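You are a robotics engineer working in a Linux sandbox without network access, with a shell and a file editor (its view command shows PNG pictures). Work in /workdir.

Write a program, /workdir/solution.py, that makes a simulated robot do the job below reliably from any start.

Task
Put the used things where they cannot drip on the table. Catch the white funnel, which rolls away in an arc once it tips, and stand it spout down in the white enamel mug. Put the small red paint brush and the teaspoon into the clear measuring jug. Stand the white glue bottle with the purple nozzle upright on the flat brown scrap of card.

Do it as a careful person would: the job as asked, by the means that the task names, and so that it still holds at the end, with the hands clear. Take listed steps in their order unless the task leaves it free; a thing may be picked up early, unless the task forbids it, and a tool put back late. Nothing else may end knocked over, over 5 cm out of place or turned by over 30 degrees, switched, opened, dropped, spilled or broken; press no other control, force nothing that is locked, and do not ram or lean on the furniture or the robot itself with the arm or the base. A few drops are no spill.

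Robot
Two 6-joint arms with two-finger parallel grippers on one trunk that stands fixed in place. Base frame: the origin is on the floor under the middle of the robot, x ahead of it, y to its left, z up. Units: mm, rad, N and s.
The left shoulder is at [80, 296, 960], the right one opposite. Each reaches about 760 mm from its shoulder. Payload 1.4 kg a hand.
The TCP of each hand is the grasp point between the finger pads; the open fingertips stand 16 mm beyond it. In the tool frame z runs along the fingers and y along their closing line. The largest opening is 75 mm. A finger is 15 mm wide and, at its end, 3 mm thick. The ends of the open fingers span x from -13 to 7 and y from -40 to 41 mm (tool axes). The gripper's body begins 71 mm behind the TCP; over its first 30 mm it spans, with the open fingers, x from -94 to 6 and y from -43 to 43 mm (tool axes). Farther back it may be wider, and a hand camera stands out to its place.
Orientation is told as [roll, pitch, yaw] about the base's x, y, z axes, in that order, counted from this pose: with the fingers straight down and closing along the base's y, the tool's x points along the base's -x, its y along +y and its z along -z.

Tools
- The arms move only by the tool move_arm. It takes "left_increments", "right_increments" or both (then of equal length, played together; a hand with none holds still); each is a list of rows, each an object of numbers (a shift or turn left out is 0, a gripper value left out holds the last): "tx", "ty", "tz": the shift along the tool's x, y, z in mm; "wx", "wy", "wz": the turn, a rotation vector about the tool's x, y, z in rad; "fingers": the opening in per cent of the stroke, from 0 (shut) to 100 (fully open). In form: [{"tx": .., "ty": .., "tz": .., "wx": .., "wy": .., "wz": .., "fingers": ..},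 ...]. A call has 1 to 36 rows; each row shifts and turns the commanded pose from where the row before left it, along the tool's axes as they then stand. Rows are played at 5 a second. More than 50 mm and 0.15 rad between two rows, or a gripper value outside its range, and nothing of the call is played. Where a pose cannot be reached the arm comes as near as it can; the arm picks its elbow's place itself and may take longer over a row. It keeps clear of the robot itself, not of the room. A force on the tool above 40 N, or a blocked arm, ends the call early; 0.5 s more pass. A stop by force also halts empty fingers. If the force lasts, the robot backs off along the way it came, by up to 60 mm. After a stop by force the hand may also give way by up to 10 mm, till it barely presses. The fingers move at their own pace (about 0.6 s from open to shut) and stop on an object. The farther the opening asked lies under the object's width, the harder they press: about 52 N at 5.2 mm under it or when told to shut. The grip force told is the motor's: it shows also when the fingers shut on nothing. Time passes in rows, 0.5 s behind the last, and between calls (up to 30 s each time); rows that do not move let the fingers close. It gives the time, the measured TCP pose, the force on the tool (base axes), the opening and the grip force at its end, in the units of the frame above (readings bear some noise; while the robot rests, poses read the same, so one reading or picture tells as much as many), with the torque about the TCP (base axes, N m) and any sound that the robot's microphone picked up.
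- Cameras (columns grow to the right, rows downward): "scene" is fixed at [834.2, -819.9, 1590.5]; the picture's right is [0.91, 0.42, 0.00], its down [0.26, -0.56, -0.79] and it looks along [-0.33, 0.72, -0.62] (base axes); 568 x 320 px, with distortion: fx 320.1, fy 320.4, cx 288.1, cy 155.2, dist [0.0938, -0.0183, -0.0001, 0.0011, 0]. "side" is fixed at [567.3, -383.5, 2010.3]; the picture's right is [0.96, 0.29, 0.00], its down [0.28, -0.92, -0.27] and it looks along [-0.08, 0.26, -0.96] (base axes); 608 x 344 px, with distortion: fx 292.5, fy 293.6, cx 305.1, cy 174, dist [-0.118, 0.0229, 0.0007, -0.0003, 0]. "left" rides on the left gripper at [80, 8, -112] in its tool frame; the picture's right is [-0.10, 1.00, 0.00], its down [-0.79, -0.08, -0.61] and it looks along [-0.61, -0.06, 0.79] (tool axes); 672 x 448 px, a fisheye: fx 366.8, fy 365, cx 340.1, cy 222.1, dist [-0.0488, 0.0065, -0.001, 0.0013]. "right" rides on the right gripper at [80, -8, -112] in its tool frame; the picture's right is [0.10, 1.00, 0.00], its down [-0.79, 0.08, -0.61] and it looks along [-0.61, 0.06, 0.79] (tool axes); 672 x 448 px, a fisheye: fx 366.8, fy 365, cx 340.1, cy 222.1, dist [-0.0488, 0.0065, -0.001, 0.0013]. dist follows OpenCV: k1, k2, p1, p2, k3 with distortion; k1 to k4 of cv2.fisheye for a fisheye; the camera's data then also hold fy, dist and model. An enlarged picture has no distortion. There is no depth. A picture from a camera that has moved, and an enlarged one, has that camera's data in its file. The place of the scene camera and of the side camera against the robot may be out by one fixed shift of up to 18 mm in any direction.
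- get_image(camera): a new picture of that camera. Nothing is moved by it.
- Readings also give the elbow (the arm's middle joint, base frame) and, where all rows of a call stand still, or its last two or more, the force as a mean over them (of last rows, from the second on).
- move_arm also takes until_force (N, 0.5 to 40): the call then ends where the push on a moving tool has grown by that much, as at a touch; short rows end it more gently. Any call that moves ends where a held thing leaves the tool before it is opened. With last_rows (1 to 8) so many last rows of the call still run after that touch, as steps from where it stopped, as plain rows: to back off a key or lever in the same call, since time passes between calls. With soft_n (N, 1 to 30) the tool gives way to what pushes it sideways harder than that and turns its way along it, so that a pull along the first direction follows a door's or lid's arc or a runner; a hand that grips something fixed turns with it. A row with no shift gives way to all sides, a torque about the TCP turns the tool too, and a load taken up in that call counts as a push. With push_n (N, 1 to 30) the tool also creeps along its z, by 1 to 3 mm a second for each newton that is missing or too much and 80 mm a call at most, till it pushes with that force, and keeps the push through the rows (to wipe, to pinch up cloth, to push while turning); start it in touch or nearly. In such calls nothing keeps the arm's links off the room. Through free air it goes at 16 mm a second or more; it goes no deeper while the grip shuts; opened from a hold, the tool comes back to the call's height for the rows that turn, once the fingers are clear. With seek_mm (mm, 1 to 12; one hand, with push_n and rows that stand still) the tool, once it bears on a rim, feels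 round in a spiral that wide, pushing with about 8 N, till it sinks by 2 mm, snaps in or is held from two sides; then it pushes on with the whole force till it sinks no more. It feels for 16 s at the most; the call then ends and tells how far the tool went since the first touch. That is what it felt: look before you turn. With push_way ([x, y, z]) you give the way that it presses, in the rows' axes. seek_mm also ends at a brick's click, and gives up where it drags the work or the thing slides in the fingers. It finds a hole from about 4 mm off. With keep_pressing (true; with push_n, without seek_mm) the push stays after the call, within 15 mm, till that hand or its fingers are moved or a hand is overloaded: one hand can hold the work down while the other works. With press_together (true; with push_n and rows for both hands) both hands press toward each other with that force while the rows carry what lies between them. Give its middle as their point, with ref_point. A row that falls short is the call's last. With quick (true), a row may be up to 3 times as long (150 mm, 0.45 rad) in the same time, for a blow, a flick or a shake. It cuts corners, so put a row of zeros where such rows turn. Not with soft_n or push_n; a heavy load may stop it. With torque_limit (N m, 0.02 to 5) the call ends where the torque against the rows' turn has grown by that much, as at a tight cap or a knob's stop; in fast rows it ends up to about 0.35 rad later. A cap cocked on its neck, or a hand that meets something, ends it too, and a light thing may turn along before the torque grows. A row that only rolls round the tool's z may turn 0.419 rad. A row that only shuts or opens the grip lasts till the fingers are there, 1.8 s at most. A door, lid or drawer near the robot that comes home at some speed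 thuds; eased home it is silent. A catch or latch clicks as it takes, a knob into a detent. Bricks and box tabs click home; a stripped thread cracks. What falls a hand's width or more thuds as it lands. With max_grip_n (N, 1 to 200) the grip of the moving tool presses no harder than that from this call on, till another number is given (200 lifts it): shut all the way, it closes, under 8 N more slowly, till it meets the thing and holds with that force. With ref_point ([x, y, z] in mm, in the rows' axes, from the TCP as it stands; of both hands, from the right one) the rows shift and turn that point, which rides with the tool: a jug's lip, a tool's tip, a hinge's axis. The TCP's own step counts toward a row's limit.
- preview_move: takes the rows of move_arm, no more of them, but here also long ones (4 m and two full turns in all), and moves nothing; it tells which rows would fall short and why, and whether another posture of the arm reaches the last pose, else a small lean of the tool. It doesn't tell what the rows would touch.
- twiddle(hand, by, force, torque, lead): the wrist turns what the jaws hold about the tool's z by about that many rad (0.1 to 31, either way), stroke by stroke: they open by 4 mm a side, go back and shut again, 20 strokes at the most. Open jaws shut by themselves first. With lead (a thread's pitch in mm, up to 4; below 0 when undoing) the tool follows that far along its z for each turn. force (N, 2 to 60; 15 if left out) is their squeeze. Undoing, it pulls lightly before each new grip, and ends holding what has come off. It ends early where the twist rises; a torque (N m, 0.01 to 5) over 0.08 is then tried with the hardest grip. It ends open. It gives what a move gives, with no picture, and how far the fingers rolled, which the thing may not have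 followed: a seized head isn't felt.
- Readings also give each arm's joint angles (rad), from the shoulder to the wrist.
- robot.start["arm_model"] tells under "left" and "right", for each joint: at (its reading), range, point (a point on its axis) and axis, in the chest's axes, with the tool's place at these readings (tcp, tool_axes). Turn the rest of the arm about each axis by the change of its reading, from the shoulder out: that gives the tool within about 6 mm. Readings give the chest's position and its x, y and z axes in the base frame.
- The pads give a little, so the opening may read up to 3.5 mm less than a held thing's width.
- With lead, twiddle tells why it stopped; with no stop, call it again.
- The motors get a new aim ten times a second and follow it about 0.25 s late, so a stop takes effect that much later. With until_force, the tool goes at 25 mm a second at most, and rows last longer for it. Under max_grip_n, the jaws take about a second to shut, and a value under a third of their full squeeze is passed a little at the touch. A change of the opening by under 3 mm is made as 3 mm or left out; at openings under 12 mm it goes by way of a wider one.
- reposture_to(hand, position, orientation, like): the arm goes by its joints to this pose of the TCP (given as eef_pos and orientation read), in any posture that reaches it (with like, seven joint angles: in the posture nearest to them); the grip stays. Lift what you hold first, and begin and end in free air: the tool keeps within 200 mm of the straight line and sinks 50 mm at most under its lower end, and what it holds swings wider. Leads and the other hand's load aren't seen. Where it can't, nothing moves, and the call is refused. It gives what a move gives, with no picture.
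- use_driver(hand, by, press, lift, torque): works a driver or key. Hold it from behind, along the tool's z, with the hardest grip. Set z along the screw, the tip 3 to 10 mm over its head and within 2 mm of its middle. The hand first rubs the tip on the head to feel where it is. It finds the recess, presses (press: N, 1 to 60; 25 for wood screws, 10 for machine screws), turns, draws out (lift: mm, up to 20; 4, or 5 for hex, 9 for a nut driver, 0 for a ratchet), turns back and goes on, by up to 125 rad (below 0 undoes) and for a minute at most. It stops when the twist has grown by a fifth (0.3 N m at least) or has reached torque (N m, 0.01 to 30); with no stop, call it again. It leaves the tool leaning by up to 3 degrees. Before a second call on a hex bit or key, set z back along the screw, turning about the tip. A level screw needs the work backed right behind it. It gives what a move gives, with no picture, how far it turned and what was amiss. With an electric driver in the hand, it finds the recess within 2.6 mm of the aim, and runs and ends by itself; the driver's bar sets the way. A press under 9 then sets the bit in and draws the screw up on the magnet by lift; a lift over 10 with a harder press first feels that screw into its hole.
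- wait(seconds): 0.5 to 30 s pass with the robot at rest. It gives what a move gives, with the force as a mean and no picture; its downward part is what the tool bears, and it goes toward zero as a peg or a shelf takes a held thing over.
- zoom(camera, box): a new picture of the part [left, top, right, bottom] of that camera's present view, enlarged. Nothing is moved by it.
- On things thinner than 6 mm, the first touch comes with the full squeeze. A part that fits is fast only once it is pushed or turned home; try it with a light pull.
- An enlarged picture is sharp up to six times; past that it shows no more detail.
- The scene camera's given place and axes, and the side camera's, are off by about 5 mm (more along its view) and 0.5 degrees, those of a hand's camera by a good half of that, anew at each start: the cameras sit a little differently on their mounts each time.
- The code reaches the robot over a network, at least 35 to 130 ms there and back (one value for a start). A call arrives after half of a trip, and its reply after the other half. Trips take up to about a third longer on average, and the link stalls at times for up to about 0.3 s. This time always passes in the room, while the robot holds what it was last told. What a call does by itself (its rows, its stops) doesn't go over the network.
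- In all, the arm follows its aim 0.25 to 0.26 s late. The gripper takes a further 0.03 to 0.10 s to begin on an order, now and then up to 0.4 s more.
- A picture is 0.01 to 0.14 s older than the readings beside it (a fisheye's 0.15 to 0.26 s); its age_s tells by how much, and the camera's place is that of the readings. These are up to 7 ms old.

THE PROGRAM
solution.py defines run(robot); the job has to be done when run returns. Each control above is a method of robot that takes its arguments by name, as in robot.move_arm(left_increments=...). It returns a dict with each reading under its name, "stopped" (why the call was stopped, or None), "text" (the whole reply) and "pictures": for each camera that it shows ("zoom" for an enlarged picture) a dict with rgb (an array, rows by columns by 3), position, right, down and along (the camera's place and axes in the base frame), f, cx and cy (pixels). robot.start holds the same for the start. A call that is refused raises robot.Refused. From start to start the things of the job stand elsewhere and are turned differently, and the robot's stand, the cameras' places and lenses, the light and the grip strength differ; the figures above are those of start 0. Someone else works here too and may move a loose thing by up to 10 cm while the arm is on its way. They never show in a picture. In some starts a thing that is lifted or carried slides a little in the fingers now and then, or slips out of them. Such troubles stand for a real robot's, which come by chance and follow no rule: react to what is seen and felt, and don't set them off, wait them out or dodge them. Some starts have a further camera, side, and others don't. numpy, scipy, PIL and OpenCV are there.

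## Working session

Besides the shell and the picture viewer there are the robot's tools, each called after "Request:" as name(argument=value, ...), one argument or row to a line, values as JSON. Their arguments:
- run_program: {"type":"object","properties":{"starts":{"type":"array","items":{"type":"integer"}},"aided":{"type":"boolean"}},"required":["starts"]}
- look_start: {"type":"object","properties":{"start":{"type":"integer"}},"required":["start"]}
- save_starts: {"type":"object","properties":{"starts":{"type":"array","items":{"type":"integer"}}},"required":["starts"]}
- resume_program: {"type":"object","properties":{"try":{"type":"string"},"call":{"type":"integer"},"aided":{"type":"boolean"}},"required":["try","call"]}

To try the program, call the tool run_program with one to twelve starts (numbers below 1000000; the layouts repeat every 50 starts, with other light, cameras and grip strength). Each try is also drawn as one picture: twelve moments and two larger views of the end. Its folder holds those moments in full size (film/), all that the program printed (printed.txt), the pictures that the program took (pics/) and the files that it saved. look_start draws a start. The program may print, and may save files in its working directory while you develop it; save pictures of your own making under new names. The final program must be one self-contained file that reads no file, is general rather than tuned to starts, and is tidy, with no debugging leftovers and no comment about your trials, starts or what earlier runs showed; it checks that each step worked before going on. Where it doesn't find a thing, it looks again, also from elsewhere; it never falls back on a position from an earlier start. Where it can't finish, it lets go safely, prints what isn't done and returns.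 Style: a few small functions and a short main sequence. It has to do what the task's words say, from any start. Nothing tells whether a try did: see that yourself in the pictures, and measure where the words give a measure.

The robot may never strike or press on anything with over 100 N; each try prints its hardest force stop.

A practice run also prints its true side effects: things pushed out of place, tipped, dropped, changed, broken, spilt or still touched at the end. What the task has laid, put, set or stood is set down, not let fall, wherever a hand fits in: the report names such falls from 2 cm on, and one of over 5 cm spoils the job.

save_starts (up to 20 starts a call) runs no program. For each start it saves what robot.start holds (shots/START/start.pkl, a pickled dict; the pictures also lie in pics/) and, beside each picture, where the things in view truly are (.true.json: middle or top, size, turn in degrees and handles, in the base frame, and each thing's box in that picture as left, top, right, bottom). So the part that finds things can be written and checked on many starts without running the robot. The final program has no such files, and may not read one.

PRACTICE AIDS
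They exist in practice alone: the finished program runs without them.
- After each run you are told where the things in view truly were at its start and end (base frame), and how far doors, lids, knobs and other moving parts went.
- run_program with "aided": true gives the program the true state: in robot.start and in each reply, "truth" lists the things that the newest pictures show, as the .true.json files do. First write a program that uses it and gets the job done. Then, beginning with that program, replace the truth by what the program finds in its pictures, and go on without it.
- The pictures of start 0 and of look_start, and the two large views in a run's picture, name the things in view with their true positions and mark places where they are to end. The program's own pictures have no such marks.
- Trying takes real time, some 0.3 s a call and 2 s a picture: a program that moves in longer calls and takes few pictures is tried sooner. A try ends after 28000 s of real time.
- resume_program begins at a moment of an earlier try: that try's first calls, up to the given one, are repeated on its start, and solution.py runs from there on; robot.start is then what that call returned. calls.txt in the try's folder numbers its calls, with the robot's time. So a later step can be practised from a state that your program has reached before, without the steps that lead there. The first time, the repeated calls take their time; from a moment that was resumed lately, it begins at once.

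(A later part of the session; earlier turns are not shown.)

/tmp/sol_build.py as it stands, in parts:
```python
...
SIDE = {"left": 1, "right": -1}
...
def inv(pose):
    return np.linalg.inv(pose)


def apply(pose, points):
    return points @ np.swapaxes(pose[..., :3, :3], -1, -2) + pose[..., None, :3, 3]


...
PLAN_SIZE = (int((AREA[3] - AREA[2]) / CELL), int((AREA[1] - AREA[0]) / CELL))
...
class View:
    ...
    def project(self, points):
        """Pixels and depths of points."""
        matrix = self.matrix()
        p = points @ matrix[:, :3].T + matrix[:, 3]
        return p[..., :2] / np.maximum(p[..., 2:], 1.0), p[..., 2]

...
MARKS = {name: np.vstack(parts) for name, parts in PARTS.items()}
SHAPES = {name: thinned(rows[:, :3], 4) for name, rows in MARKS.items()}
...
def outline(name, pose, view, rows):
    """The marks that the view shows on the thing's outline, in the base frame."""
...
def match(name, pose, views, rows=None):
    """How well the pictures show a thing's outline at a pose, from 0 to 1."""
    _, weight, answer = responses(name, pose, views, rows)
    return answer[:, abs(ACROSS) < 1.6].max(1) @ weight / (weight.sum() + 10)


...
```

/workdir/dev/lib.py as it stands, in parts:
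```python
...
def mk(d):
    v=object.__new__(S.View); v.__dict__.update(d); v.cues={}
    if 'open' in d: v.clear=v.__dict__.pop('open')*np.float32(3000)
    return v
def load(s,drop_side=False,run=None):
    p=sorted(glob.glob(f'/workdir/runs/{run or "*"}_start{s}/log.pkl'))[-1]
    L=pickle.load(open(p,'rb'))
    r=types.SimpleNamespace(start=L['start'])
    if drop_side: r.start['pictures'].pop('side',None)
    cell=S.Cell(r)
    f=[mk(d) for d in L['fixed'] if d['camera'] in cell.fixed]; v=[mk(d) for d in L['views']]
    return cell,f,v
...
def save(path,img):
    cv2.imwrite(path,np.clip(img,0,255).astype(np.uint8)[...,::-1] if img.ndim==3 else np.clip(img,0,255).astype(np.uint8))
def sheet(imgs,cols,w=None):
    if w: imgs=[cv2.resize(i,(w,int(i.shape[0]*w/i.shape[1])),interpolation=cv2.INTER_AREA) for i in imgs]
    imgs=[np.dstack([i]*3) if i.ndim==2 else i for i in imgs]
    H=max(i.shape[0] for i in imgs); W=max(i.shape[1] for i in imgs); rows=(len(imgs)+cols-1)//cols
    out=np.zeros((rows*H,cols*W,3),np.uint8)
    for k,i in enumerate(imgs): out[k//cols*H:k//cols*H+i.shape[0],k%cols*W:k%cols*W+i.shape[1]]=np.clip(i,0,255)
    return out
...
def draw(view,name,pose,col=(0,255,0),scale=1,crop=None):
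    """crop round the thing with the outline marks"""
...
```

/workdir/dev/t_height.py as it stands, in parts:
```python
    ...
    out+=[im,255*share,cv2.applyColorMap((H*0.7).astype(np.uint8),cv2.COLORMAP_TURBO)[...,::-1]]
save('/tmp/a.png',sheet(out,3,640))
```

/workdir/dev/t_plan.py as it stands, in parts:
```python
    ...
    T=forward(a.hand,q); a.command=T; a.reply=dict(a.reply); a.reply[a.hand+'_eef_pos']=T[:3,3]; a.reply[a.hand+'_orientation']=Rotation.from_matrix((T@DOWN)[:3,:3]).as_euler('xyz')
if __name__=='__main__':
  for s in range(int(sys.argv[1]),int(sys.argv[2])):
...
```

View /workdir/runs/014_start23/film.png

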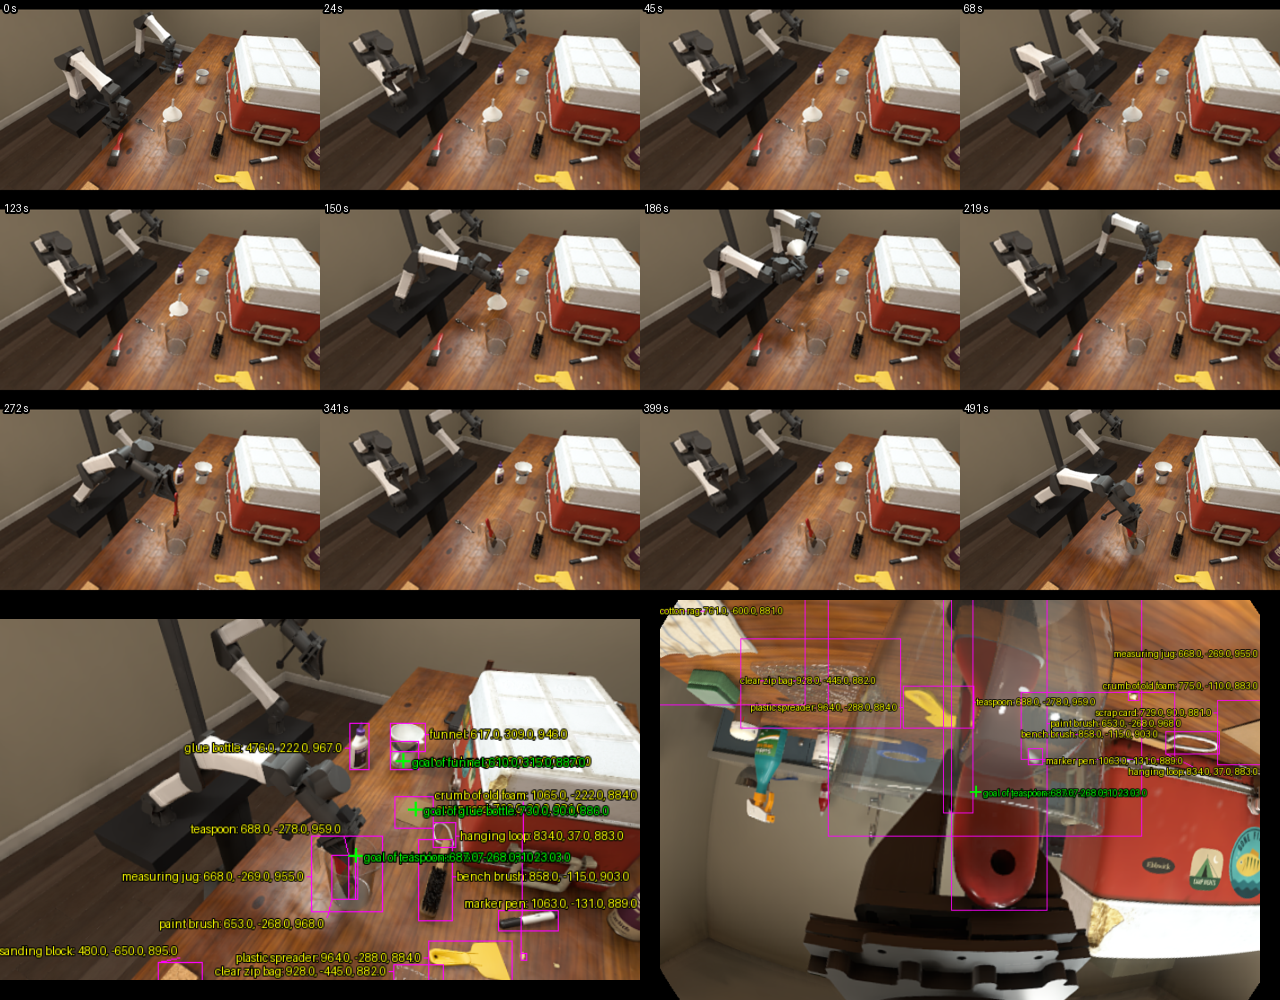

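```bash
cd /workdir; cut -c1-190 runs/014_start23/log.txt | grep -v "route\|own view\|locate \(card\|bottle\)" | sed -n '176,222p'; cut -c1-190 runs/014_start0/log.txt | grep -v "own view" | tail -32;  grep -n "" runs/014_start0/log.txt | awk '$2>=696 && $2<=712' | cut -c1-150; cat > dev/looks.py <<'E'
from lib import *
def read(run,n):
    d=pickle.load(open('/workdir/runs/%s/look%03d.pkl'%(run,n),'rb')); V=[]
    for x in d['views']:
        x=dict(x); x['rgb']=cv2.imdecode(x.pop('jpg'),1); x['clear']=cv2.imdecode(x.pop('png'),-1).astype(np.float32); V.append(mk(x))
    d['views']=V
    if d['built'] is not None: d['built']=np.unpackbits(d['built'])[:PLAN_SIZE[0]*PLAN_SIZE[1]].reshape(PLAN_SIZE[::-1])>0
    return d
if __name__=='__main__':
    out=[]
    for n in map(int,sys.argv[2].split(',')):
        d=read(sys.argv[1],n); cams=sys.argv[3].split(',') if len(sys.argv)>3 else None
        for v in d['views']:
            if cams and v.camera not in cams: continue
            im=np.ascontiguousarray(v.rgb)
            if len(sys.argv)>4:
                for name in sys.argv[4].split(','):
                    a=[a for a in d['arms'].values() if a['thing']==name]; P=a[0]['pose']@inv(a[0]['hold']) if a else d['things'][name]
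                    for q in v.project(outline(name,P,v,MARKS[name])[:,:3])[0]: cv2.circle(im,tuple(map(int,np.round(q))),1,(0,255,0),-1)
            im=cv2.resize(im,(600,345),interpolation=cv2.INTER_AREA); cv2.putText(im,'%d %s'%(n,v.camera),(5,18),0,0.6,(255,255,0),2); out.append(im)
    save('/tmp/a.png',sheet(out[:12],3))
E
cd dev; python looks.py 014_start0 52,53,54 side,left
```

```text
 404  385     fingers r 32 31.60
 410  392   look 33 take sight 4 l [-2.8 -2.4 -4.0] r [3.0 1.2 0.1]
 410  392    locate spoon 0.57  moved 1.5 err [-6.0 -0.3 0.4] true tilt 18 yaw -114.0 low -4
 414  394     reach r [0.5 0.0 2.9] gap 3.0 bias [-0.3 1.0 -1.3 1.0 0.1 0.3]
 416  398   look 34 take sight 4 l [-3.1 -2.4 -3.8] r [3.7 3.2 -0.2]
 416  398    locate spoon 0.60  moved 0.4 err [-6.3 -0.4 0.4] true tilt 18 yaw -114.0 low -4
 422  402     reach r [-2.4 0.4 -2.8] gap 3.7 bias [-0.2 2.1 0.5 2.3 0.8 0.2]
 423  403     fingers r 0 0.00
 423  403 !! TROUBLE in take : the fingers missed the spoon
 423  403 LET_GO
 424  404     fingers r 32 31.80
 433  415   look 35 run update 14 l [-2.3 -2.5 -4.5] r [-3.7 1.6 2.4]
 433  416    locate jug 0.59  moved 0.0 err [-8.9 -0.2 1.5] true tilt 0 yaw -180.0 low 0
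 433  416    locate spoon 0.60  moved 4.4 err [-8.0 -1.0 0.4] true tilt 18 yaw -118.0 low -4
 433  416 DELIVER spoon
 433  416 CHOOSE spoon
 433  418  plan spoon right by_handle jug 0.60 tool z [0.0 -0.4 -0.9] [0.8 0.5 -0.3] down [673 -232 908] [0.0 -0.1 1.0]
 433  418 TAKE ('right', 'by_handle', 'jug')
 437  419     fingers r 32 31.90
 444  426   look 36 take sight 4 l [-2.6 -2.7 -4.8] r [2.3 2.0 0.5]
 444  426    locate spoon 0.57  moved 1.6 err [-9.1 -0.8 0.4] true tilt 18 yaw -118.0 low -4
 447  427     reach r [0.7 -0.9 3.6] gap 3.7 bias [-0.3 0.9 -0.7 0.5 -0.4 0.1]
 449  431   look 37 take sight 4 l [-3.1 -2.8 -4.3] r [3.1 4.3 0.6]
 449  431    locate spoon 0.59  moved 1.4 err [-8.9 -2.1 0.4] true tilt 18 yaw -118.0 low -4
 456  434     reach r [-0.5 -0.6 -3.1] gap 3.2 bias [-2.1 3.1 0.1 -2.0 -0.7 -0.3]
 457  435     fingers r 0 7.80
 457  435 LIFT
 460  437     reach r [0.3 -1.2 1.4] gap 1.9 bias [-0.1 -0.3 -1.4 0.7 -0.2 -0.0]
 462  440   look 38 deliver lift 4 l [-2.9 -2.8 -3.9] r [3.2 4.1 -0.6]
 462  440    hold spoon w 7.80 m 0.63 change [13.8 0.8 13.9] [-0.4 -11.8 2.0] err [-7.6 -0.1 -1.7] true tilt 20 yaw -118.0 low 14 est tilt 77
 462  440 CARRY
 462  441  plan spoon right by_handle jug 23.65 tool z [-0.0 -0.4 -0.9] [0.8 0.0 -0.6] down [710 -284 899] [0.1 0.1 1.0]
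 471  446     reach r [-1.8 -0.7 5.2] gap 5.5 bias [-0.1 1.3 -2.9 0.9 0.2 0.4]
 474  450   look 39 carry check_way 5 l [-3.0 -3.0 -4.3] r --
 474  450    hold spoon w 7.80 m 0.40 0.36 0.27 0.34 0.20 0.30 0.12 0.25 0.16 change [3.0 -0.1 -2.7] [-0.6 2.4 0.7] err [-9.1 1.2 -2.3] true tilt 103 yaw -20.0 low 166 est tilt 10
 474  450    locate jug 0.58  moved 0.7 err [-9.5 0.1 1.5] true tilt 0 yaw -180.0 low 0
 477  452     reach r [0.2 0.6 -5.4] gap 5.4 bias [0.1 0.3 -2.2 0.6 -0.3 -0.2]
 477  452 SET_DOWN ('right', 'by_handle', 'jug')
 482  455     reach r [-0.8 0.2 -1.0] gap 1.3 bias [-0.0 1.5 -1.9 0.9 0.2 0.4]
 484  460   look 40 set_down check_way 5 l [-2.6 -3.1 -4.4] r [-1.6 1.3 -1.9]
 484  460    hold spoon w 7.80 m 0.39 0.41 0.38 0.32 0.21 0.33 0.22 0.31 0.17 change [3.5 -0.1 2.9] [0.3 -10.6 -0.7] err [-1.1 1.7 -5.6] true tilt 93 yaw -63.0 low 39 est tilt 10
 484  460    locate jug 0.56  moved 0.2 err [-9.4 -0.0 1.5] true tilt 0 yaw -180.0 low 0
 491  464 !! TROUBLE in reach : something is in the way of the right arm
 491  464 CARRY
 491  464 !! TROUBLE in carry : no way to bring the spoon to its goal
 491  464 CARRY
 491  465 !! TROUBLE in carry : no way to bring the spoon to its goal
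 763  648     fingers l 0 40.50
 763  648 LIFT
 766  649     reach l [3.2 0.2 3.5] gap 4.8 bias [0.2 -1.0 -1.0 -3.8 0.1 -0.3]
 769  653   look 58 deliver lift 4 l -- r [-1.2 0.8 2.4]
 769  653    hold bottle w 40.50 m 0.57 change [1.9 -0.3 -0.3] [-0.3 -0.1 0.2] err [1.2 -1.3 0.3] true tilt 1 yaw 168.0 low 45 est tilt 1
 769  653 CARRY
 769  654  plan bottle left by_body card 31.99 tool z [0.9 -0.2 -0.4] [0.7 -0.6 -0.3] down [639 -50.8 883] [0.0 0.0 1.0]
 769  654     route 1
 777  658     reach l [0.1 0.1 0.1] gap 0.3 bias [0.2 -0.8 0.3 -3.4 -0.8 -0.1]
 779  662   look 59 carry check_way 4 l -- r [-0.0 1.0 0.7]
 779  662    hold bottle w 40.20 m 0.42 0.41 0.42 0.33 0.32 0.18 0.16 0.23 0.18 change [12.0 -1.7 -9.7] [-0.2 -1.1 -0.4] err [-1.0 -1.1 1.2] true tilt 1 yaw 138.0 low 53 est tilt 1
 779  662    locate card 0.55  moved 0.9 err [-1.4 0.4 1.4] true tilt 0 yaw -102.0 low 0
 779  663  plan bottle left by_body card 31.97 tool z [0.7 -0.6 -0.3] [0.8 -0.5 -0.4] down [639 -51.5 883] [0.0 0.0 1.0]
 779  664     route 1
 784  666     reach l [-0.4 1.0 1.2] gap 1.6 bias [0.2 -1.0 -0.3 -2.9 0.2 -0.5]
 786  669   look 60 carry check_way 4 l -- r [0.1 2.1 -0.1]
 786  669    hold bottle w 40.20 m 0.48 0.48 0.47 0.47 0.31 0.28 0.30 0.20 0.19 change [0.8 0.4 -0.9] [-0.1 -0.4 -0.1] err [-2.0 -0.5 0.6] true tilt 1 yaw 149.0 low 60 est tilt 1
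 786  669    locate card 0.53  moved 0.4 err [-1.7 0.8 1.4] true tilt 0 yaw -102.0 low 0
 788  670     reach l [0.3 -0.6 -0.6] gap 0.9 bias [0.2 -1.0 -0.2 -3.2 0.3 -0.7]
 788  670 SET_DOWN ('left', 'by_body', 'card')
 790  671     reach l [0.0 -0.3 -0.0] gap 1.0 bias [0.1 -1.2 0.7 -4.2 0.3 -0.3]
 793  675   look 61 set_down check_way 4 l -- r [1.1 1.7 -0.7]
 793  675    hold bottle w 40.20 m 0.50 change [-0.2 0.6 0.8] [-0.1 -0.2 0.4] err [-1.7 -1.0 1.0] true tilt 0 yaw 150.0 low 21 est tilt 0
 793  677    locate card 0.48 first 0.48 false 0.24 moved 0.0 err [-1.7 0.8 1.4] true tilt 0 yaw -102.0 low 0
 800  681     reach l [-1.0 0.2 1.9] gap 2.2 bias [0.1 -2.0 0.6 -3.5 0.0 -0.2]
 802  683 LET_GO
 804  684     fingers l 75 75.00
 806  685     route 2
 815  691   look 62 deliver in_place 4 l [-1.7 0.4 3.7] r [1.8 2.4 -2.1]
 815  691    locate bottle 0.55  moved 0.9 err [-2.3 -1.5 0.5] true tilt 0 yaw 150.0 low 3
 815  691 IN_PLACE bottle True best 0.55 err [-2.3 -1.5 0.5] true tilt 0 yaw 150.0 low 3 est tilt nan
 815  691 END
357: 696  594     reach l [-0.2 -3.0 -11.1] gap 11.5 bias [-0.0 -1.5 1.5 -4.4 0.4 0.0]
358: 696  594 SET_DOWN ('left', 'by_body', 'card')
359: 700  597 !! TROUBLE in reach : something is in the way of the left arm
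360: 700  597 CARRY
361: 700  598  plan bottle left by_body 50 31.98 tool z [0.9 -0.3 -0.4] [0.9 -0.2 -0.4] down [481 215 881] [0.0 0.0 1.0]
362: 700  598     route 2
363: 709  603     reach l [0.4 -1.3 2.9] gap 3.3 bias [0.3 -0.4 -0.8 -3.2 0.1 -0.3]
364: 712  607   look 53 carry check_way 5 l -- r [-0.5 1.8 0.8]
365: 712  607    hold bottle w 39.00 m 0.56 change [-2.3 0.5 -3.6] [-0.8 -6.1 -0.0] err [1.8 1.5 -0.6] true tilt 6 yaw 170.0 low 47 est tilt 6
```

View /tmp/a.png

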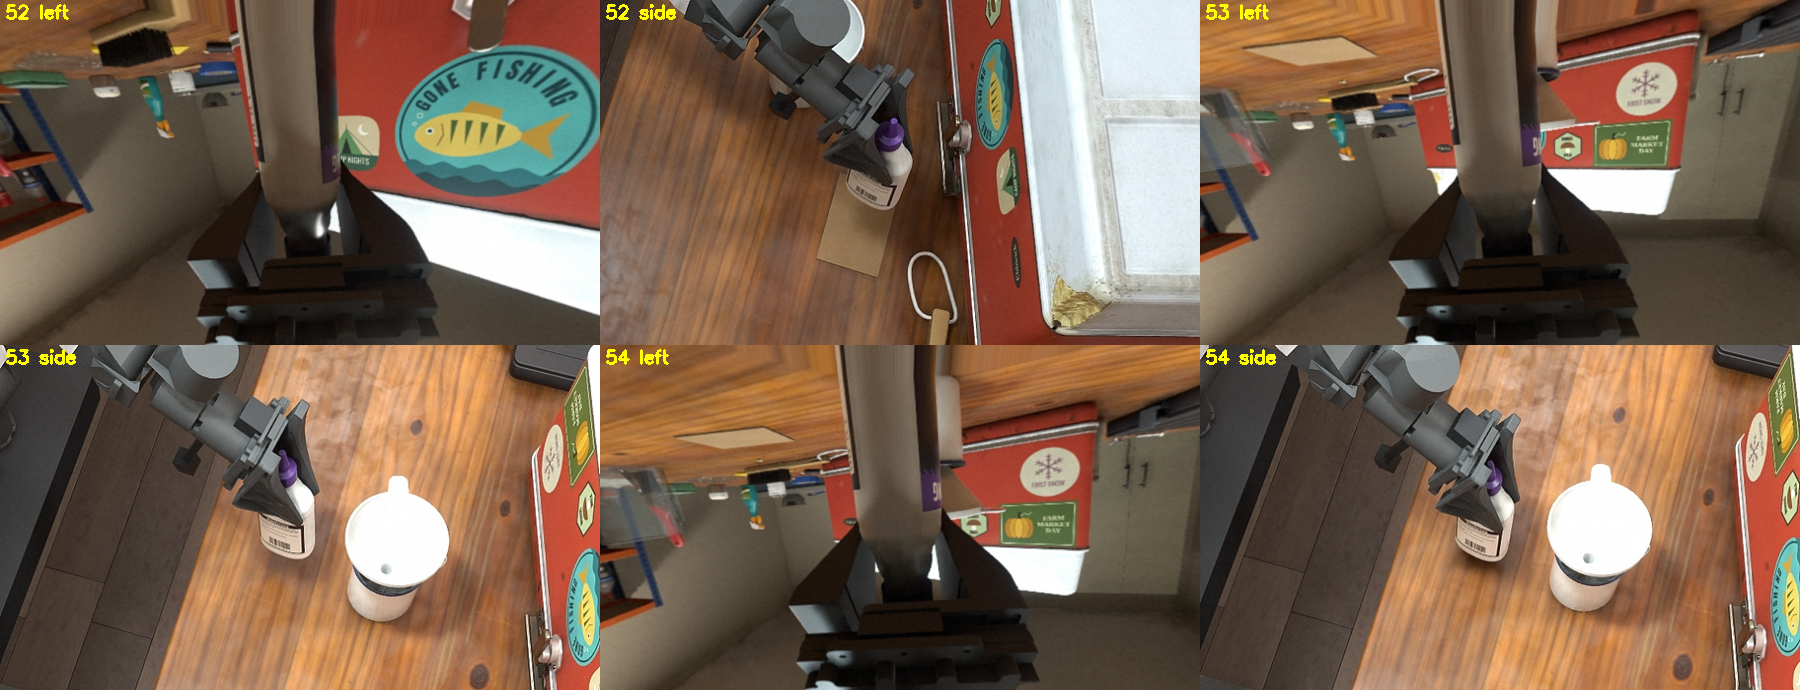

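```bash
cd /workdir/dev; cat > t_crop.py <<'E'
from looks import *
out=[]; name=sys.argv[1]
for spec in sys.argv[2:]:
    run,ns=spec.split(':')
    for n in map(int,ns.split(',')):
        d=read(run,n); a=[a for a in d['arms'].values() if a['thing']==name]; P=a[0]['pose']@inv(a[0]['hold']) if a else d['things'][name]
        for v in d['views']:
            p,dep=v.project(apply(P,SHAPES[name]))
            if dep.min()<10 or ((p>0)&(p<v.rgb.shape[1::-1])).all(1).mean()<0.2: continue
            if v.camera in SIDE and dep.mean()<300: im=cv2.resize(v.rgb[:,200:780],(300,300))
            else: im=draw(v,name,P,crop=300)[0]
            cv2.putText(im,'%d %s %.2f'%(n,v.camera,match(name,P,[v])),(5,18),0,0.55,(255,255,0),2); out.append(im)
save('/tmp/a.png',sheet(out[:30],6))
E
python t_crop.py spoon 014_start0:42,43,44 014_start23:38,39,40
```

```text
(no output)
```

View /tmp/a.png

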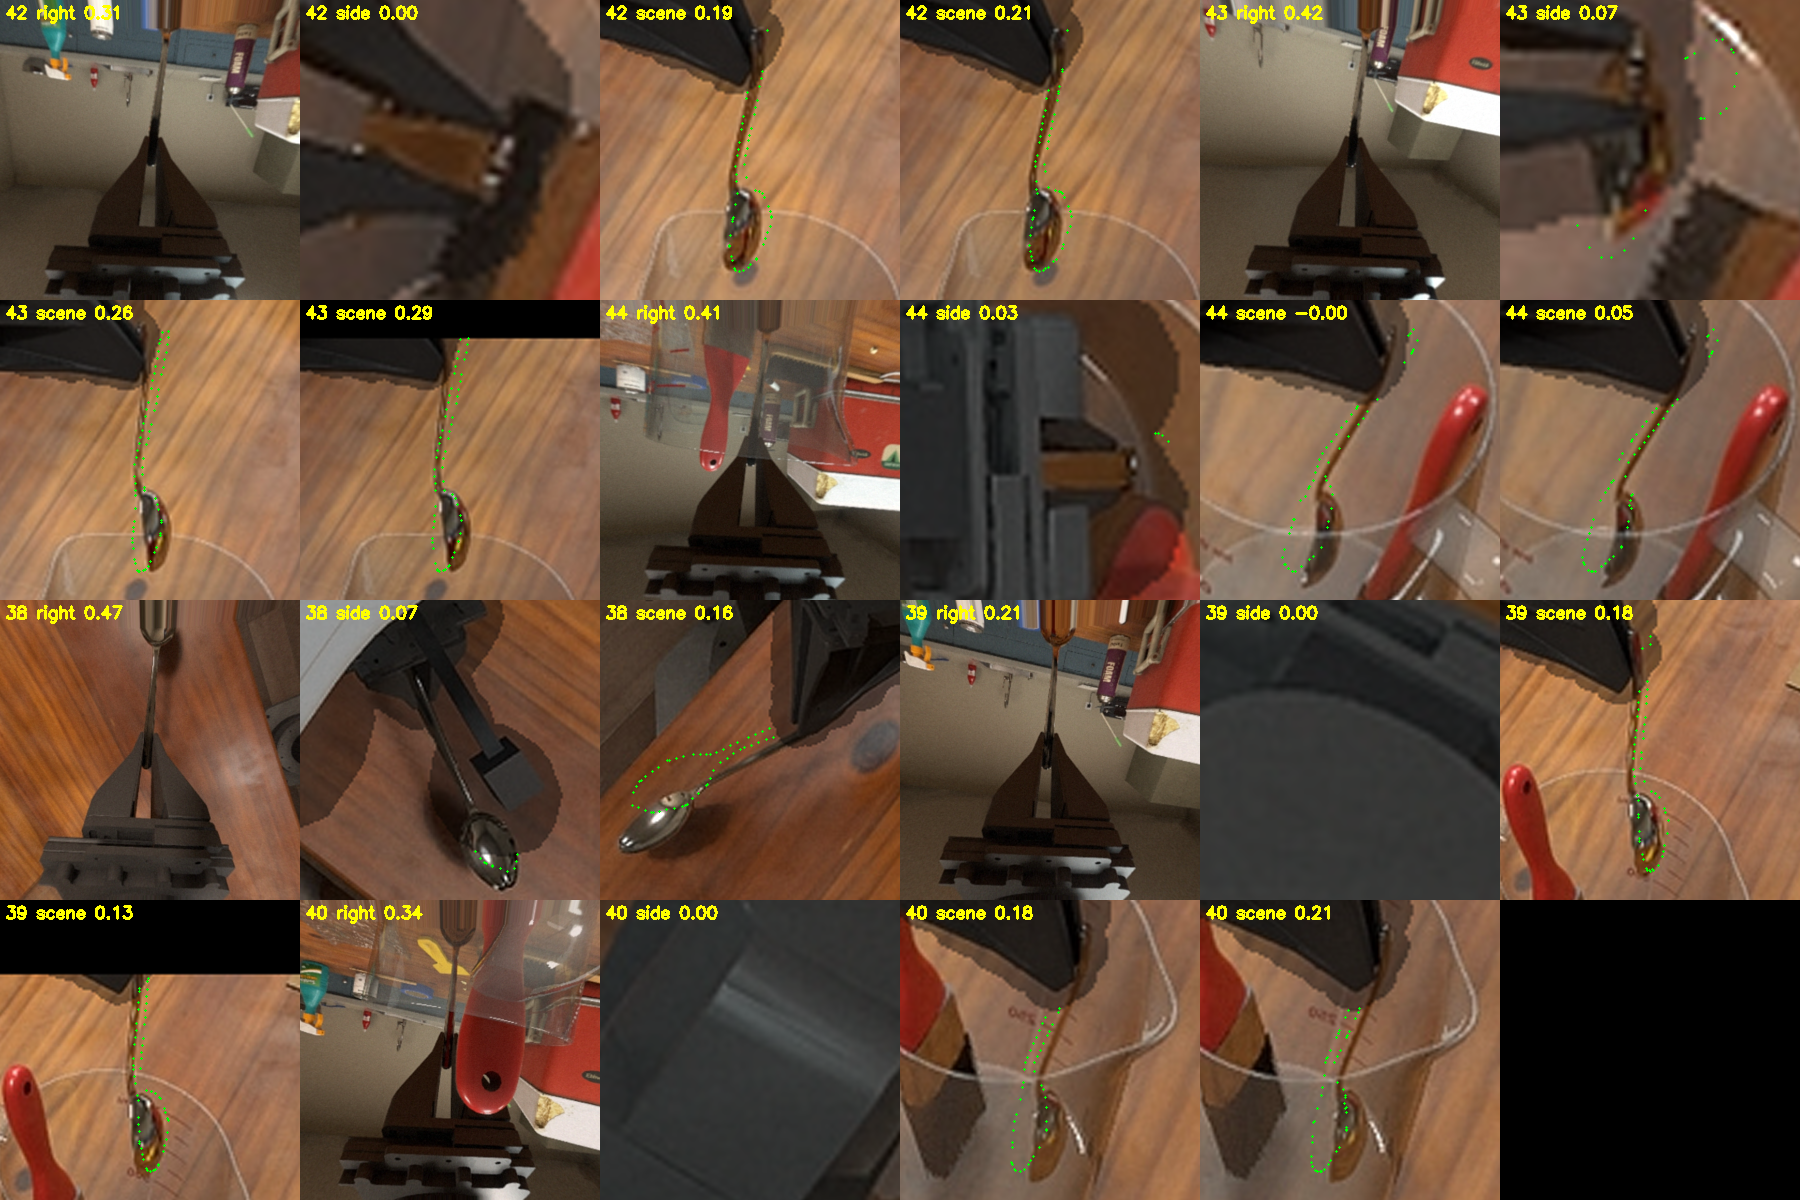

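```bash
cd /workdir && cat build.sh && wc -l src/*.py && cat src/a_base.py src/b_views.py
```

```text
#!/bin/sh
cd /workdir; if [ "$1" = final ]; then cat src/*.py > solution.py; else cat src/*.py dev/hooks.py > solution.py; fi; python -m py_compile solution.py && rm -rf __pycache__
  162 src/a_base.py
  212 src/b_views.py
   88 src/c_shapes.py
  167 src/c_sight.py
  142 src/d_motion.py
  179 src/e_cell.py
  168 src/g_plans.py
  198 src/h_skills.py
 1316 total
"""Funnel into the mug, brush and teaspoon into the jug, glue bottle onto the card.

The wood grain of the table serves as a map on which the cameras and the arms'
joint offsets are calibrated. Things are found by matching their shapes in all
views, and every grip, path and release is planned clear of what was seen.
Poses are 4 x 4 matrices in the base frame; lengths are mm, angles rad.
"""
from collections import namedtuple
from itertools import product

import cv2
import numpy as np
from scipy.ndimage import gaussian_filter1d, minimum_filter1d
from scipy.optimize import least_squares
from scipy.spatial import cKDTree
from scipy.spatial.transform import Rotation

TABLE = 880.0
AREA = (280, 900, -720, 640)  # x and y limits of the part of the table that is mapped
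SIDE = {"left": 1, "right": -1}
RNG = np.random.default_rng(0)


class Trouble(Exception):
    """A step did not go as planned."""


# ---------------------------------------------------------------- poses

def vec(*parts):
    return np.stack(np.broadcast_arrays(*parts), -1).astype(float)


def norm(v):
    return np.linalg.norm(v, axis=-1)


def shift(x=0.0, y=0.0, z=0.0):
    p = vec(x, y, z)
    pose = np.tile(np.eye(4), p.shape[:-1] + (1, 1))
    pose[..., :3, 3] = p
    return pose


def turn(axis, angle):
    i, j = {"x": (1, 2), "y": (2, 0), "z": (0, 1)}[axis]
    pose = shift(np.zeros(np.shape(angle)))
    pose[..., i, i] = pose[..., j, j] = np.cos(angle)
    pose[..., j, i], pose[..., i, j] = np.sin(angle), -np.sin(angle)
    return pose


def inv(pose):
    return np.linalg.inv(pose)


def apply(pose, points):
    return points @ np.swapaxes(pose[..., :3, :3], -1, -2) + pose[..., None, :3, 3]


def from_six(six):
    """Pose from a shift and a rotation vector."""
    six = np.asarray(six, float)
    pose = shift(six[..., 0], six[..., 1], six[..., 2])
    pose[..., :3, :3] = Rotation.from_rotvec(six[..., 3:].reshape(-1, 3)).as_matrix().reshape(six.shape[:-1] + (3, 3))
    return pose


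def to_six(pose):
    return np.concatenate([pose[..., :3, 3], Rotation.from_matrix(pose[..., :3, :3]).as_rotvec()], -1)


def gap(a, b):
    """How far apart two poses are: mm, with a turn counted at 100 mm from the axis."""
    six = to_six(inv(a) @ b)
    return max(norm(six[:3]), 100 * norm(six[3:]))


def on_table(x, y, yaw=0.0):
    return shift(x, y, TABLE) @ turn("z", yaw)


def lattice(xs, ys, zs, pitch):
    axes = [np.linspace(lo, hi, int((hi - lo) / pitch) + 1) for lo, hi in (xs, ys, zs)]
    return vec(*np.meshgrid(*axes)).reshape(-1, 3)


def evolve(merit, x, sigma, rounds, brood=240, keep=20, shrink=0.72):
    """The row of greatest merit, and that merit, found by mutating the best rows of x."""
    score = merit(x)
    for _ in range(rounds):
        best = np.argsort(-score)[:keep]
        young = x[RNG.choice(best, brood)] + RNG.normal(size=(brood, x.shape[1])) * sigma
        x, score, sigma = np.vstack([x[best], young]), np.r_[score[best], merit(young)], sigma * shrink
    return x[score.argmax()], score.max()


# ---------------------------------------------------------------- kinematics

DOWN = turn("y", np.pi)
UPPER_ARM, FOREARM, CRANK = 264.0, 252.2, 0.2402
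JOINT_LOW = np.array([-2.0, -1.53, CRANK + 0.1, -1.53, -1.53, -2.05])
JOINT_HIGH = np.array([2.0, 2.05, 3.05, 1.53, 1.53, 2.05])


def links(hand, q):
    """Frames of shoulder, elbow, forearm end, wrist and tool."""
    q = np.moveaxis(q, -1, 0)
    shoulder = shift(60, 300 * SIDE[hand], 960) @ turn("z", q[0]) @ shift(20) @ turn("y", q[1])
    elbow = shoulder @ shift(z=UPPER_ARM) @ turn("y", q[2] - CRANK)
    forearm = elbow @ shift(z=FOREARM) @ turn("y", q[3] + CRANK)
    wrist = forearm @ shift(z=74) @ turn("x", -q[4])
    return shoulder, elbow, forearm, wrist, wrist @ turn("z", q[5]) @ shift(44, 0, 166.5)


def forward(hand, q):
    return links(hand, q)[-1]


def inverse(hand, tool):
    """Joint angles for tool poses; out of reach, the elbow comes out overstretched."""
    x, y, z = np.moveaxis((tool @ shift(-44, 0, -166.5))[..., :3, 3] - [60, 300 * SIDE[hand], 960], -1, 0)
    yaw = np.arctan2(y, x)
    local = turn("z", -yaw) @ tool
    pitch = (np.arctan2(local[..., 0, 2], local[..., 2, 2]) + 1.2) % (2 * np.pi) - 1.2
    r, z = np.hypot(x, y) - 20 - 74 * np.sin(pitch), z - 74 * np.cos(pitch)
    stretch = (r * r + z * z - UPPER_ARM ** 2 - FOREARM ** 2) / (2 * UPPER_ARM * FOREARM)
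    bend = np.arccos(np.clip(stretch, -1, 1)) - np.maximum(stretch - 1, 0)
    lean = np.arctan2(r, z) - np.arctan2(FOREARM * np.sin(bend), UPPER_ARM + FOREARM * np.cos(bend))
    return vec(yaw, lean, bend + CRANK, pitch - lean - bend - CRANK,
               np.arcsin(np.clip(local[..., 1, 2], -1, 1)), np.arctan2(local[..., 1, 0], local[..., 1, 1]))


def joint_room(q):
    return np.minimum(q - JOINT_LOW, JOINT_HIGH - q).min(-1)


def read_pose(reply, hand):
    pose = shift(*reply[hand + "_eef_pos"])
    pose[:3, :3] = Rotation.from_euler("xyz", reply[hand + "_orientation"]).as_matrix()
    return pose @ DOWN


def hand_balls(opening):
    """The gripper and its camera as balls (x, y, z, radius) in the tool frame."""
    rows = [(12, 4, (3, -5)), (1, 5, (2, -8, -18)), (-13, 7, (1, -16, -32)), (-28, 9, (0, -20, -38, -55)),
            (-44, 11, (-2, -24, -44, -64, -84)), (-60, 14, (-3, -30, -57, -84))]
    fingers = [(x, side * (opening / 2 + r - 1.5), z, r) for z, r, xs in rows for x in xs for side in (-1, 1)]
    body = [(x, y, z, 19) for x in (-12, -44, -76) for y in (-26, 0, 26) for z in (-72, -90)]
    camera = [(x, 0, -120, 9) for x in (5, 20, 35, 50, 65)] + [(86, 0, -120, 23)]
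    return np.array(fingers + body + camera + [(-44, 0, -115, 35)], float)


def arm_balls(hand, q, opening):
    """Centres and radii of balls that cover an arm, the hand's first."""
    parts = [[(0, 0, z, 50) for z in (0, 90, 180)],
             [(0, 0, 0, 55)] + [(x, 0, z, 44) for x, z in ((-45, 60), (-32, 125), (-16, 190))],
             [(0, 0, 0, 48), (-15, 0, 40, 42)], [(0, 0, 5, 40), (-50, 0, 0, 38)], hand_balls(opening)]
    parts, frames = [np.array(p, float) for p in parts[::-1]], links(hand, q)[::-1]
    return (np.concatenate([apply(f, p[:, :3]) for f, p in zip(frames, parts)], -2),
            np.concatenate([p[:, 3] for p in parts]))


# ---------------------------------------------------------------- views

CELL = 1.5  # mm per pixel of a plan, which is a picture of a level plane: rows along x, columns along y
PLAN_SIZE = (int((AREA[3] - AREA[2]) / CELL), int((AREA[1] - AREA[0]) / CELL))
FAR = 3000.0
LINEAR = ((np.arange(256) / 255) ** 2.2).astype(np.float32)


def plan_to_base(z):
    return np.array([[0, CELL, AREA[0]], [CELL, 0, AREA[2]], [0, 0, z], [0, 0, 1]])


def cells_to_points(rows, columns, z):
    return vec(AREA[0] + rows * CELL, AREA[2] + columns * CELL, z)


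def sample(image, u, v):
    return cv2.remap(image, u.astype(np.float32), v.astype(np.float32), cv2.INTER_LINEAR)


def blur(image, sigma):
    return cv2.GaussianBlur(image, (0, 0), sigma)


def disc(size):
    return cv2.getStructuringElement(cv2.MORPH_ELLIPSE, (int(size) | 1, int(size) | 1))


def picture_pose(picture):
    pose = shift(*picture["position"])
    pose[:3, :3] = Rotation.from_matrix(np.array([picture[k] for k in ("right", "down", "along")]).T).as_matrix()
    return pose


def lens_matrix(picture):
    return np.array([[picture["f"], 0, picture["cx"]], [0, picture.get("fy", picture["f"]), picture["cy"]], [0, 0, 1]])


class View:
    """An undistorted picture, its camera's pose, and for each pixel how far the sight is clear."""

    def __init__(self, picture, camera, pose):
        self.camera, self.pose, self.cues = camera, pose, {}
        self.rgb, self.lens = picture["rgb"], lens_matrix(picture)
        self.clear = np.full(self.rgb.shape[:2], FAR, np.float32)
        if picture.get("model") == "fisheye":
            flat = np.array([[360.0, 0, 490], [0, 360, 310], [0, 0, 1]])
            maps = cv2.fisheye.initUndistortRectifyMap(self.lens, np.array(picture["dist"], float), np.eye(3),
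                                                       flat, (980, 580), cv2.CV_32FC1)
            self.rgb = cv2.remap(self.rgb, *maps, cv2.INTER_LINEAR, borderMode=cv2.BORDER_REPLICATE)
            self.clear, self.lens = cv2.remap(self.clear, *maps, cv2.INTER_NEAREST), flat

    def matrix(self):
        return self.lens @ inv(self.pose)[:3]

    def project(self, points):
        """Pixels and depths of points."""
        matrix = self.matrix()
        p = points @ matrix[:, :3].T + matrix[:, 3]
        return p[..., :2] / np.maximum(p[..., 2:], 1.0), p[..., 2]

    def hide(self, centres, radii):
        """Mask out what a set of balls covers."""
        pixels, depths = self.project(centres[:, None] + radii[:, None, None] * BALL)
        cover = np.full_like(self.clear, FAR)
        for k in np.argsort(-depths.min(1)):
            if depths[k].min() > 10 and abs(pixels[k]).max() < 1e4:
                cv2.fillConvexPoly(cover, cv2.convexHull(pixels[k].astype(np.int32)), depths[k].min())
        self.clear = np.minimum(self.clear, cover)

    def shows(self, points):
        pixels, depth = self.project(points)
        return (((pixels > 0) & (pixels < self.clear.shape[::-1])).all(1) & (depth > 30)).any()

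    def cue(self, function):
        if function not in self.cues:
            self.cues[function] = function(self).astype(np.float32)
        return self.cues[function]

    def plan(self, image, z=TABLE):
        """The image as it would lie in the plane at height z."""
        return cv2.warpPerspective(image, self.matrix() @ plan_to_base(z), PLAN_SIZE,
                                   flags=cv2.INTER_LINEAR | cv2.WARP_INVERSE_MAP)

    def weight(self, z=TABLE):
        """How well each cell of that plane is seen: 0 where hidden or seen too flat."""
        x, y, height = self.pose[:3, 3] - [AREA[0], AREA[2], z]
        dx = np.arange(PLAN_SIZE[1], dtype=np.float32)[:, None] * CELL - np.float32(x)
        dy = np.arange(PLAN_SIZE[0], dtype=np.float32) * CELL - np.float32(y)
        steep = height / np.sqrt(dx * dx + dy * dy + height * height)
        ahead = dx * self.pose[0, 2] + dy * self.pose[1, 2] > height * self.pose[2, 2]
        return (np.clip(3 * steep - 1.1, 0, 1) * ahead * (self.plan(self.clear, z) > 0.99 * FAR)).astype(np.float32)


def spiral(count):
    """Points spread evenly over the unit sphere."""
    z, angle = np.linspace(-1, 1, count), np.arange(count) * 2.39996
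    return vec(np.sqrt(1 - z * z) * np.cos(angle), np.sqrt(1 - z * z) * np.sin(angle), z)


BALL = spiral(48)


# ---------------------------------------------------------------- calibration on the wood grain

def wood(view):
    r, g, b = np.moveaxis(view.rgb.astype(np.float32), -1, 0)
    return (r > 45) & (r < 252) & (r - b > 0.17 * r) & (g > 0.42 * r) & (g < 0.88 * r) & (g > 1.06 * b)


def warmth(view):
    """Log of red minus blue, which glare leaves unchanged."""
    return np.log(np.maximum(LINEAR[view.rgb[..., 0]] - LINEAR[view.rgb[..., 2]], 0.004))


def band(image, seen, fine, coarse):
    """The detail of an image between two scales, from where it is seen alone."""
    sharp, soft = (blur(image * seen, sigma) / (blur(seen, sigma) + 1e-4) for sigma in (fine, coarse))
    return sharp - soft


def grain(view):
    """Coarse and fine grain of the bare table as a plan, and where it is seen."""
    seen = cv2.erode((view.plan(view.cue(wood)) > 0.9) * (view.weight() > 0.1).astype(np.float32), disc(3))
    tone, cover = view.plan(view.cue(warmth)), blur(seen, 16) + 1e-4
    bands = [band(tone, seen, *scales) for scales in ((3.3, 13), (1, 4.6))]
    return np.array([np.clip(b / np.sqrt(blur(b * b * seen, 16) / cover + 1e-4), -3, 3) * seen for b in bands]), seen


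def grain_map(views):
    """The mean grain of several views, and where any of them sees it."""
    bands, seen = zip(*map(grain, views))
    return sum(bands) / np.maximum(sum(seen), 1), sum(seen) > 0


def table_hits(pose, rays):
    rays = rays @ np.swapaxes(pose[..., :3, :3], -1, -2)
    return pose[..., None, :3, 3] + rays * ((TABLE - pose[..., 2, 3])[..., None] / rays[..., 2])[..., None]


def register(views, chart, doubt, tries=0):
    """Move the pose that the views share, about as far as doubt (mm, rad) allows, till their grain fits the chart."""
    view, (bands, seen) = views[0], grain_map(views)
    rows, columns = np.nonzero(seen)
    if len(rows) < 4000:
        return False
    rays = apply(inv(view.pose), cells_to_points(rows, columns, TABLE))
    odds = np.maximum(norm(rays), 250) ** -2.0
    pick = RNG.choice(len(rows), 3000, p=odds / odds.sum())
    rays, values, sigma = rays[pick], bands[:, rows[pick], columns[pick]], np.repeat(doubt, 3)

    def lookup(x, layer, count):
        hits = table_hits(view.pose @ from_six(x), rays[:count])
        return sample(chart[layer], (hits[..., 1] - AREA[2]) / CELL, (hits[..., 0] - AREA[0]) / CELL)

    def likeness(x, layer, count):
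        found, own = lookup(x, layer, count), values[layer, :count]
        return found @ own / np.sqrt((own @ own) * ((found * found).sum(-1) + 0.1 * count))

    def polish(x, count):
        for layer in (0,) * 6 + (1,) * 8:
            step = np.repeat([0.7, 0.7 / np.median(norm(rays))], 3) * (2 - layer)
            found = lookup(np.vstack([x, x + np.diag(step), x - np.diag(step)]), layer, count)
            slope, error = (found[1:7] - found[7:]) / (2 * step[:, None]), values[layer, :count] - found[0]
            trust = slope * (found[0] != 0) / (1 + error ** 2) * (60 / count)
            x = x + 1.4 * np.linalg.solve(trust @ slope.T + np.diag(sigma ** -2), trust @ error - x / sigma ** 2)
        return x

    starts = np.vstack([np.zeros(6), RNG.normal(size=(tries, 6)) * sigma])
    starts = np.array([polish(x, 1000) for x in starts[np.argsort(-likeness(starts, 0, 800))[:5]]])
    x = polish(starts[likeness(starts, 1, 3000).argmax()], 3000)
    view.likeness = likeness(x[None], 1, 3000)[0]
    if view.likeness < 0.3 or abs(x / sigma).max() > 4:
        return False
    pose = view.pose @ from_six(x)
    for view in views:
        view.pose = pose
    return True


def recharted(pose, old, new):
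    """A pose found on a chart drawn from camera pose old, if that camera really stands at new."""
    marks = vec(pose[0, 3] + np.array([0, 100, 0]), pose[1, 3] + np.array([0, 0, 100]), TABLE)
    a, b, c = table_hits(new, apply(inv(old), marks))[:, :2] @ [1, 1j]
    change = ((b - a) - 1j * (c - a)) / 200
    return (shift(a.real, a.imag, TABLE + (pose[2, 3] - TABLE) * abs(change)) @ turn("z", np.angle(change))
            @ shift(*-pose[:3, 3]) @ pose)


def calibrate(arms, views, chart_camera, chart_doubt):
    """Fit joint offsets, camera mounts and the chart camera's pose to registered hand views."""
    sigma = np.array([0.012, 0.017, 0.022, 0.045, 0.045, 0.045, 3, 3, 3, 0.005, 0.005, 0.005] * 2
                     + list(np.repeat(chart_doubt, 3)))

    def unpack(x):
        x = x * sigma
        for arm, part in zip(arms.values(), (x[:12], x[12:24])):
            arm.offset, arm.mount = part[:6], arm.given_mount @ from_six(part[6:])
        return chart_camera @ from_six(x[24:])

    def misfit(x):
        camera, rows = unpack(x), []
        for view in views:
            arm = arms[view.camera]
            seen = recharted(view.pose, chart_camera, camera) @ inv(arm.mount)
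            rows.append(to_six(inv(forward(arm.hand, view.joints + arm.offset)) @ seen) / np.repeat([1.6, 0.005], 3))
        rows = np.ravel(rows)
        return np.r_[rows / (1 + rows ** 2 / 6) ** 0.25, x]

    return unpack(least_squares(misfit, np.zeros(len(sigma)), xtol=1e-3, ftol=1e-4).x)
```

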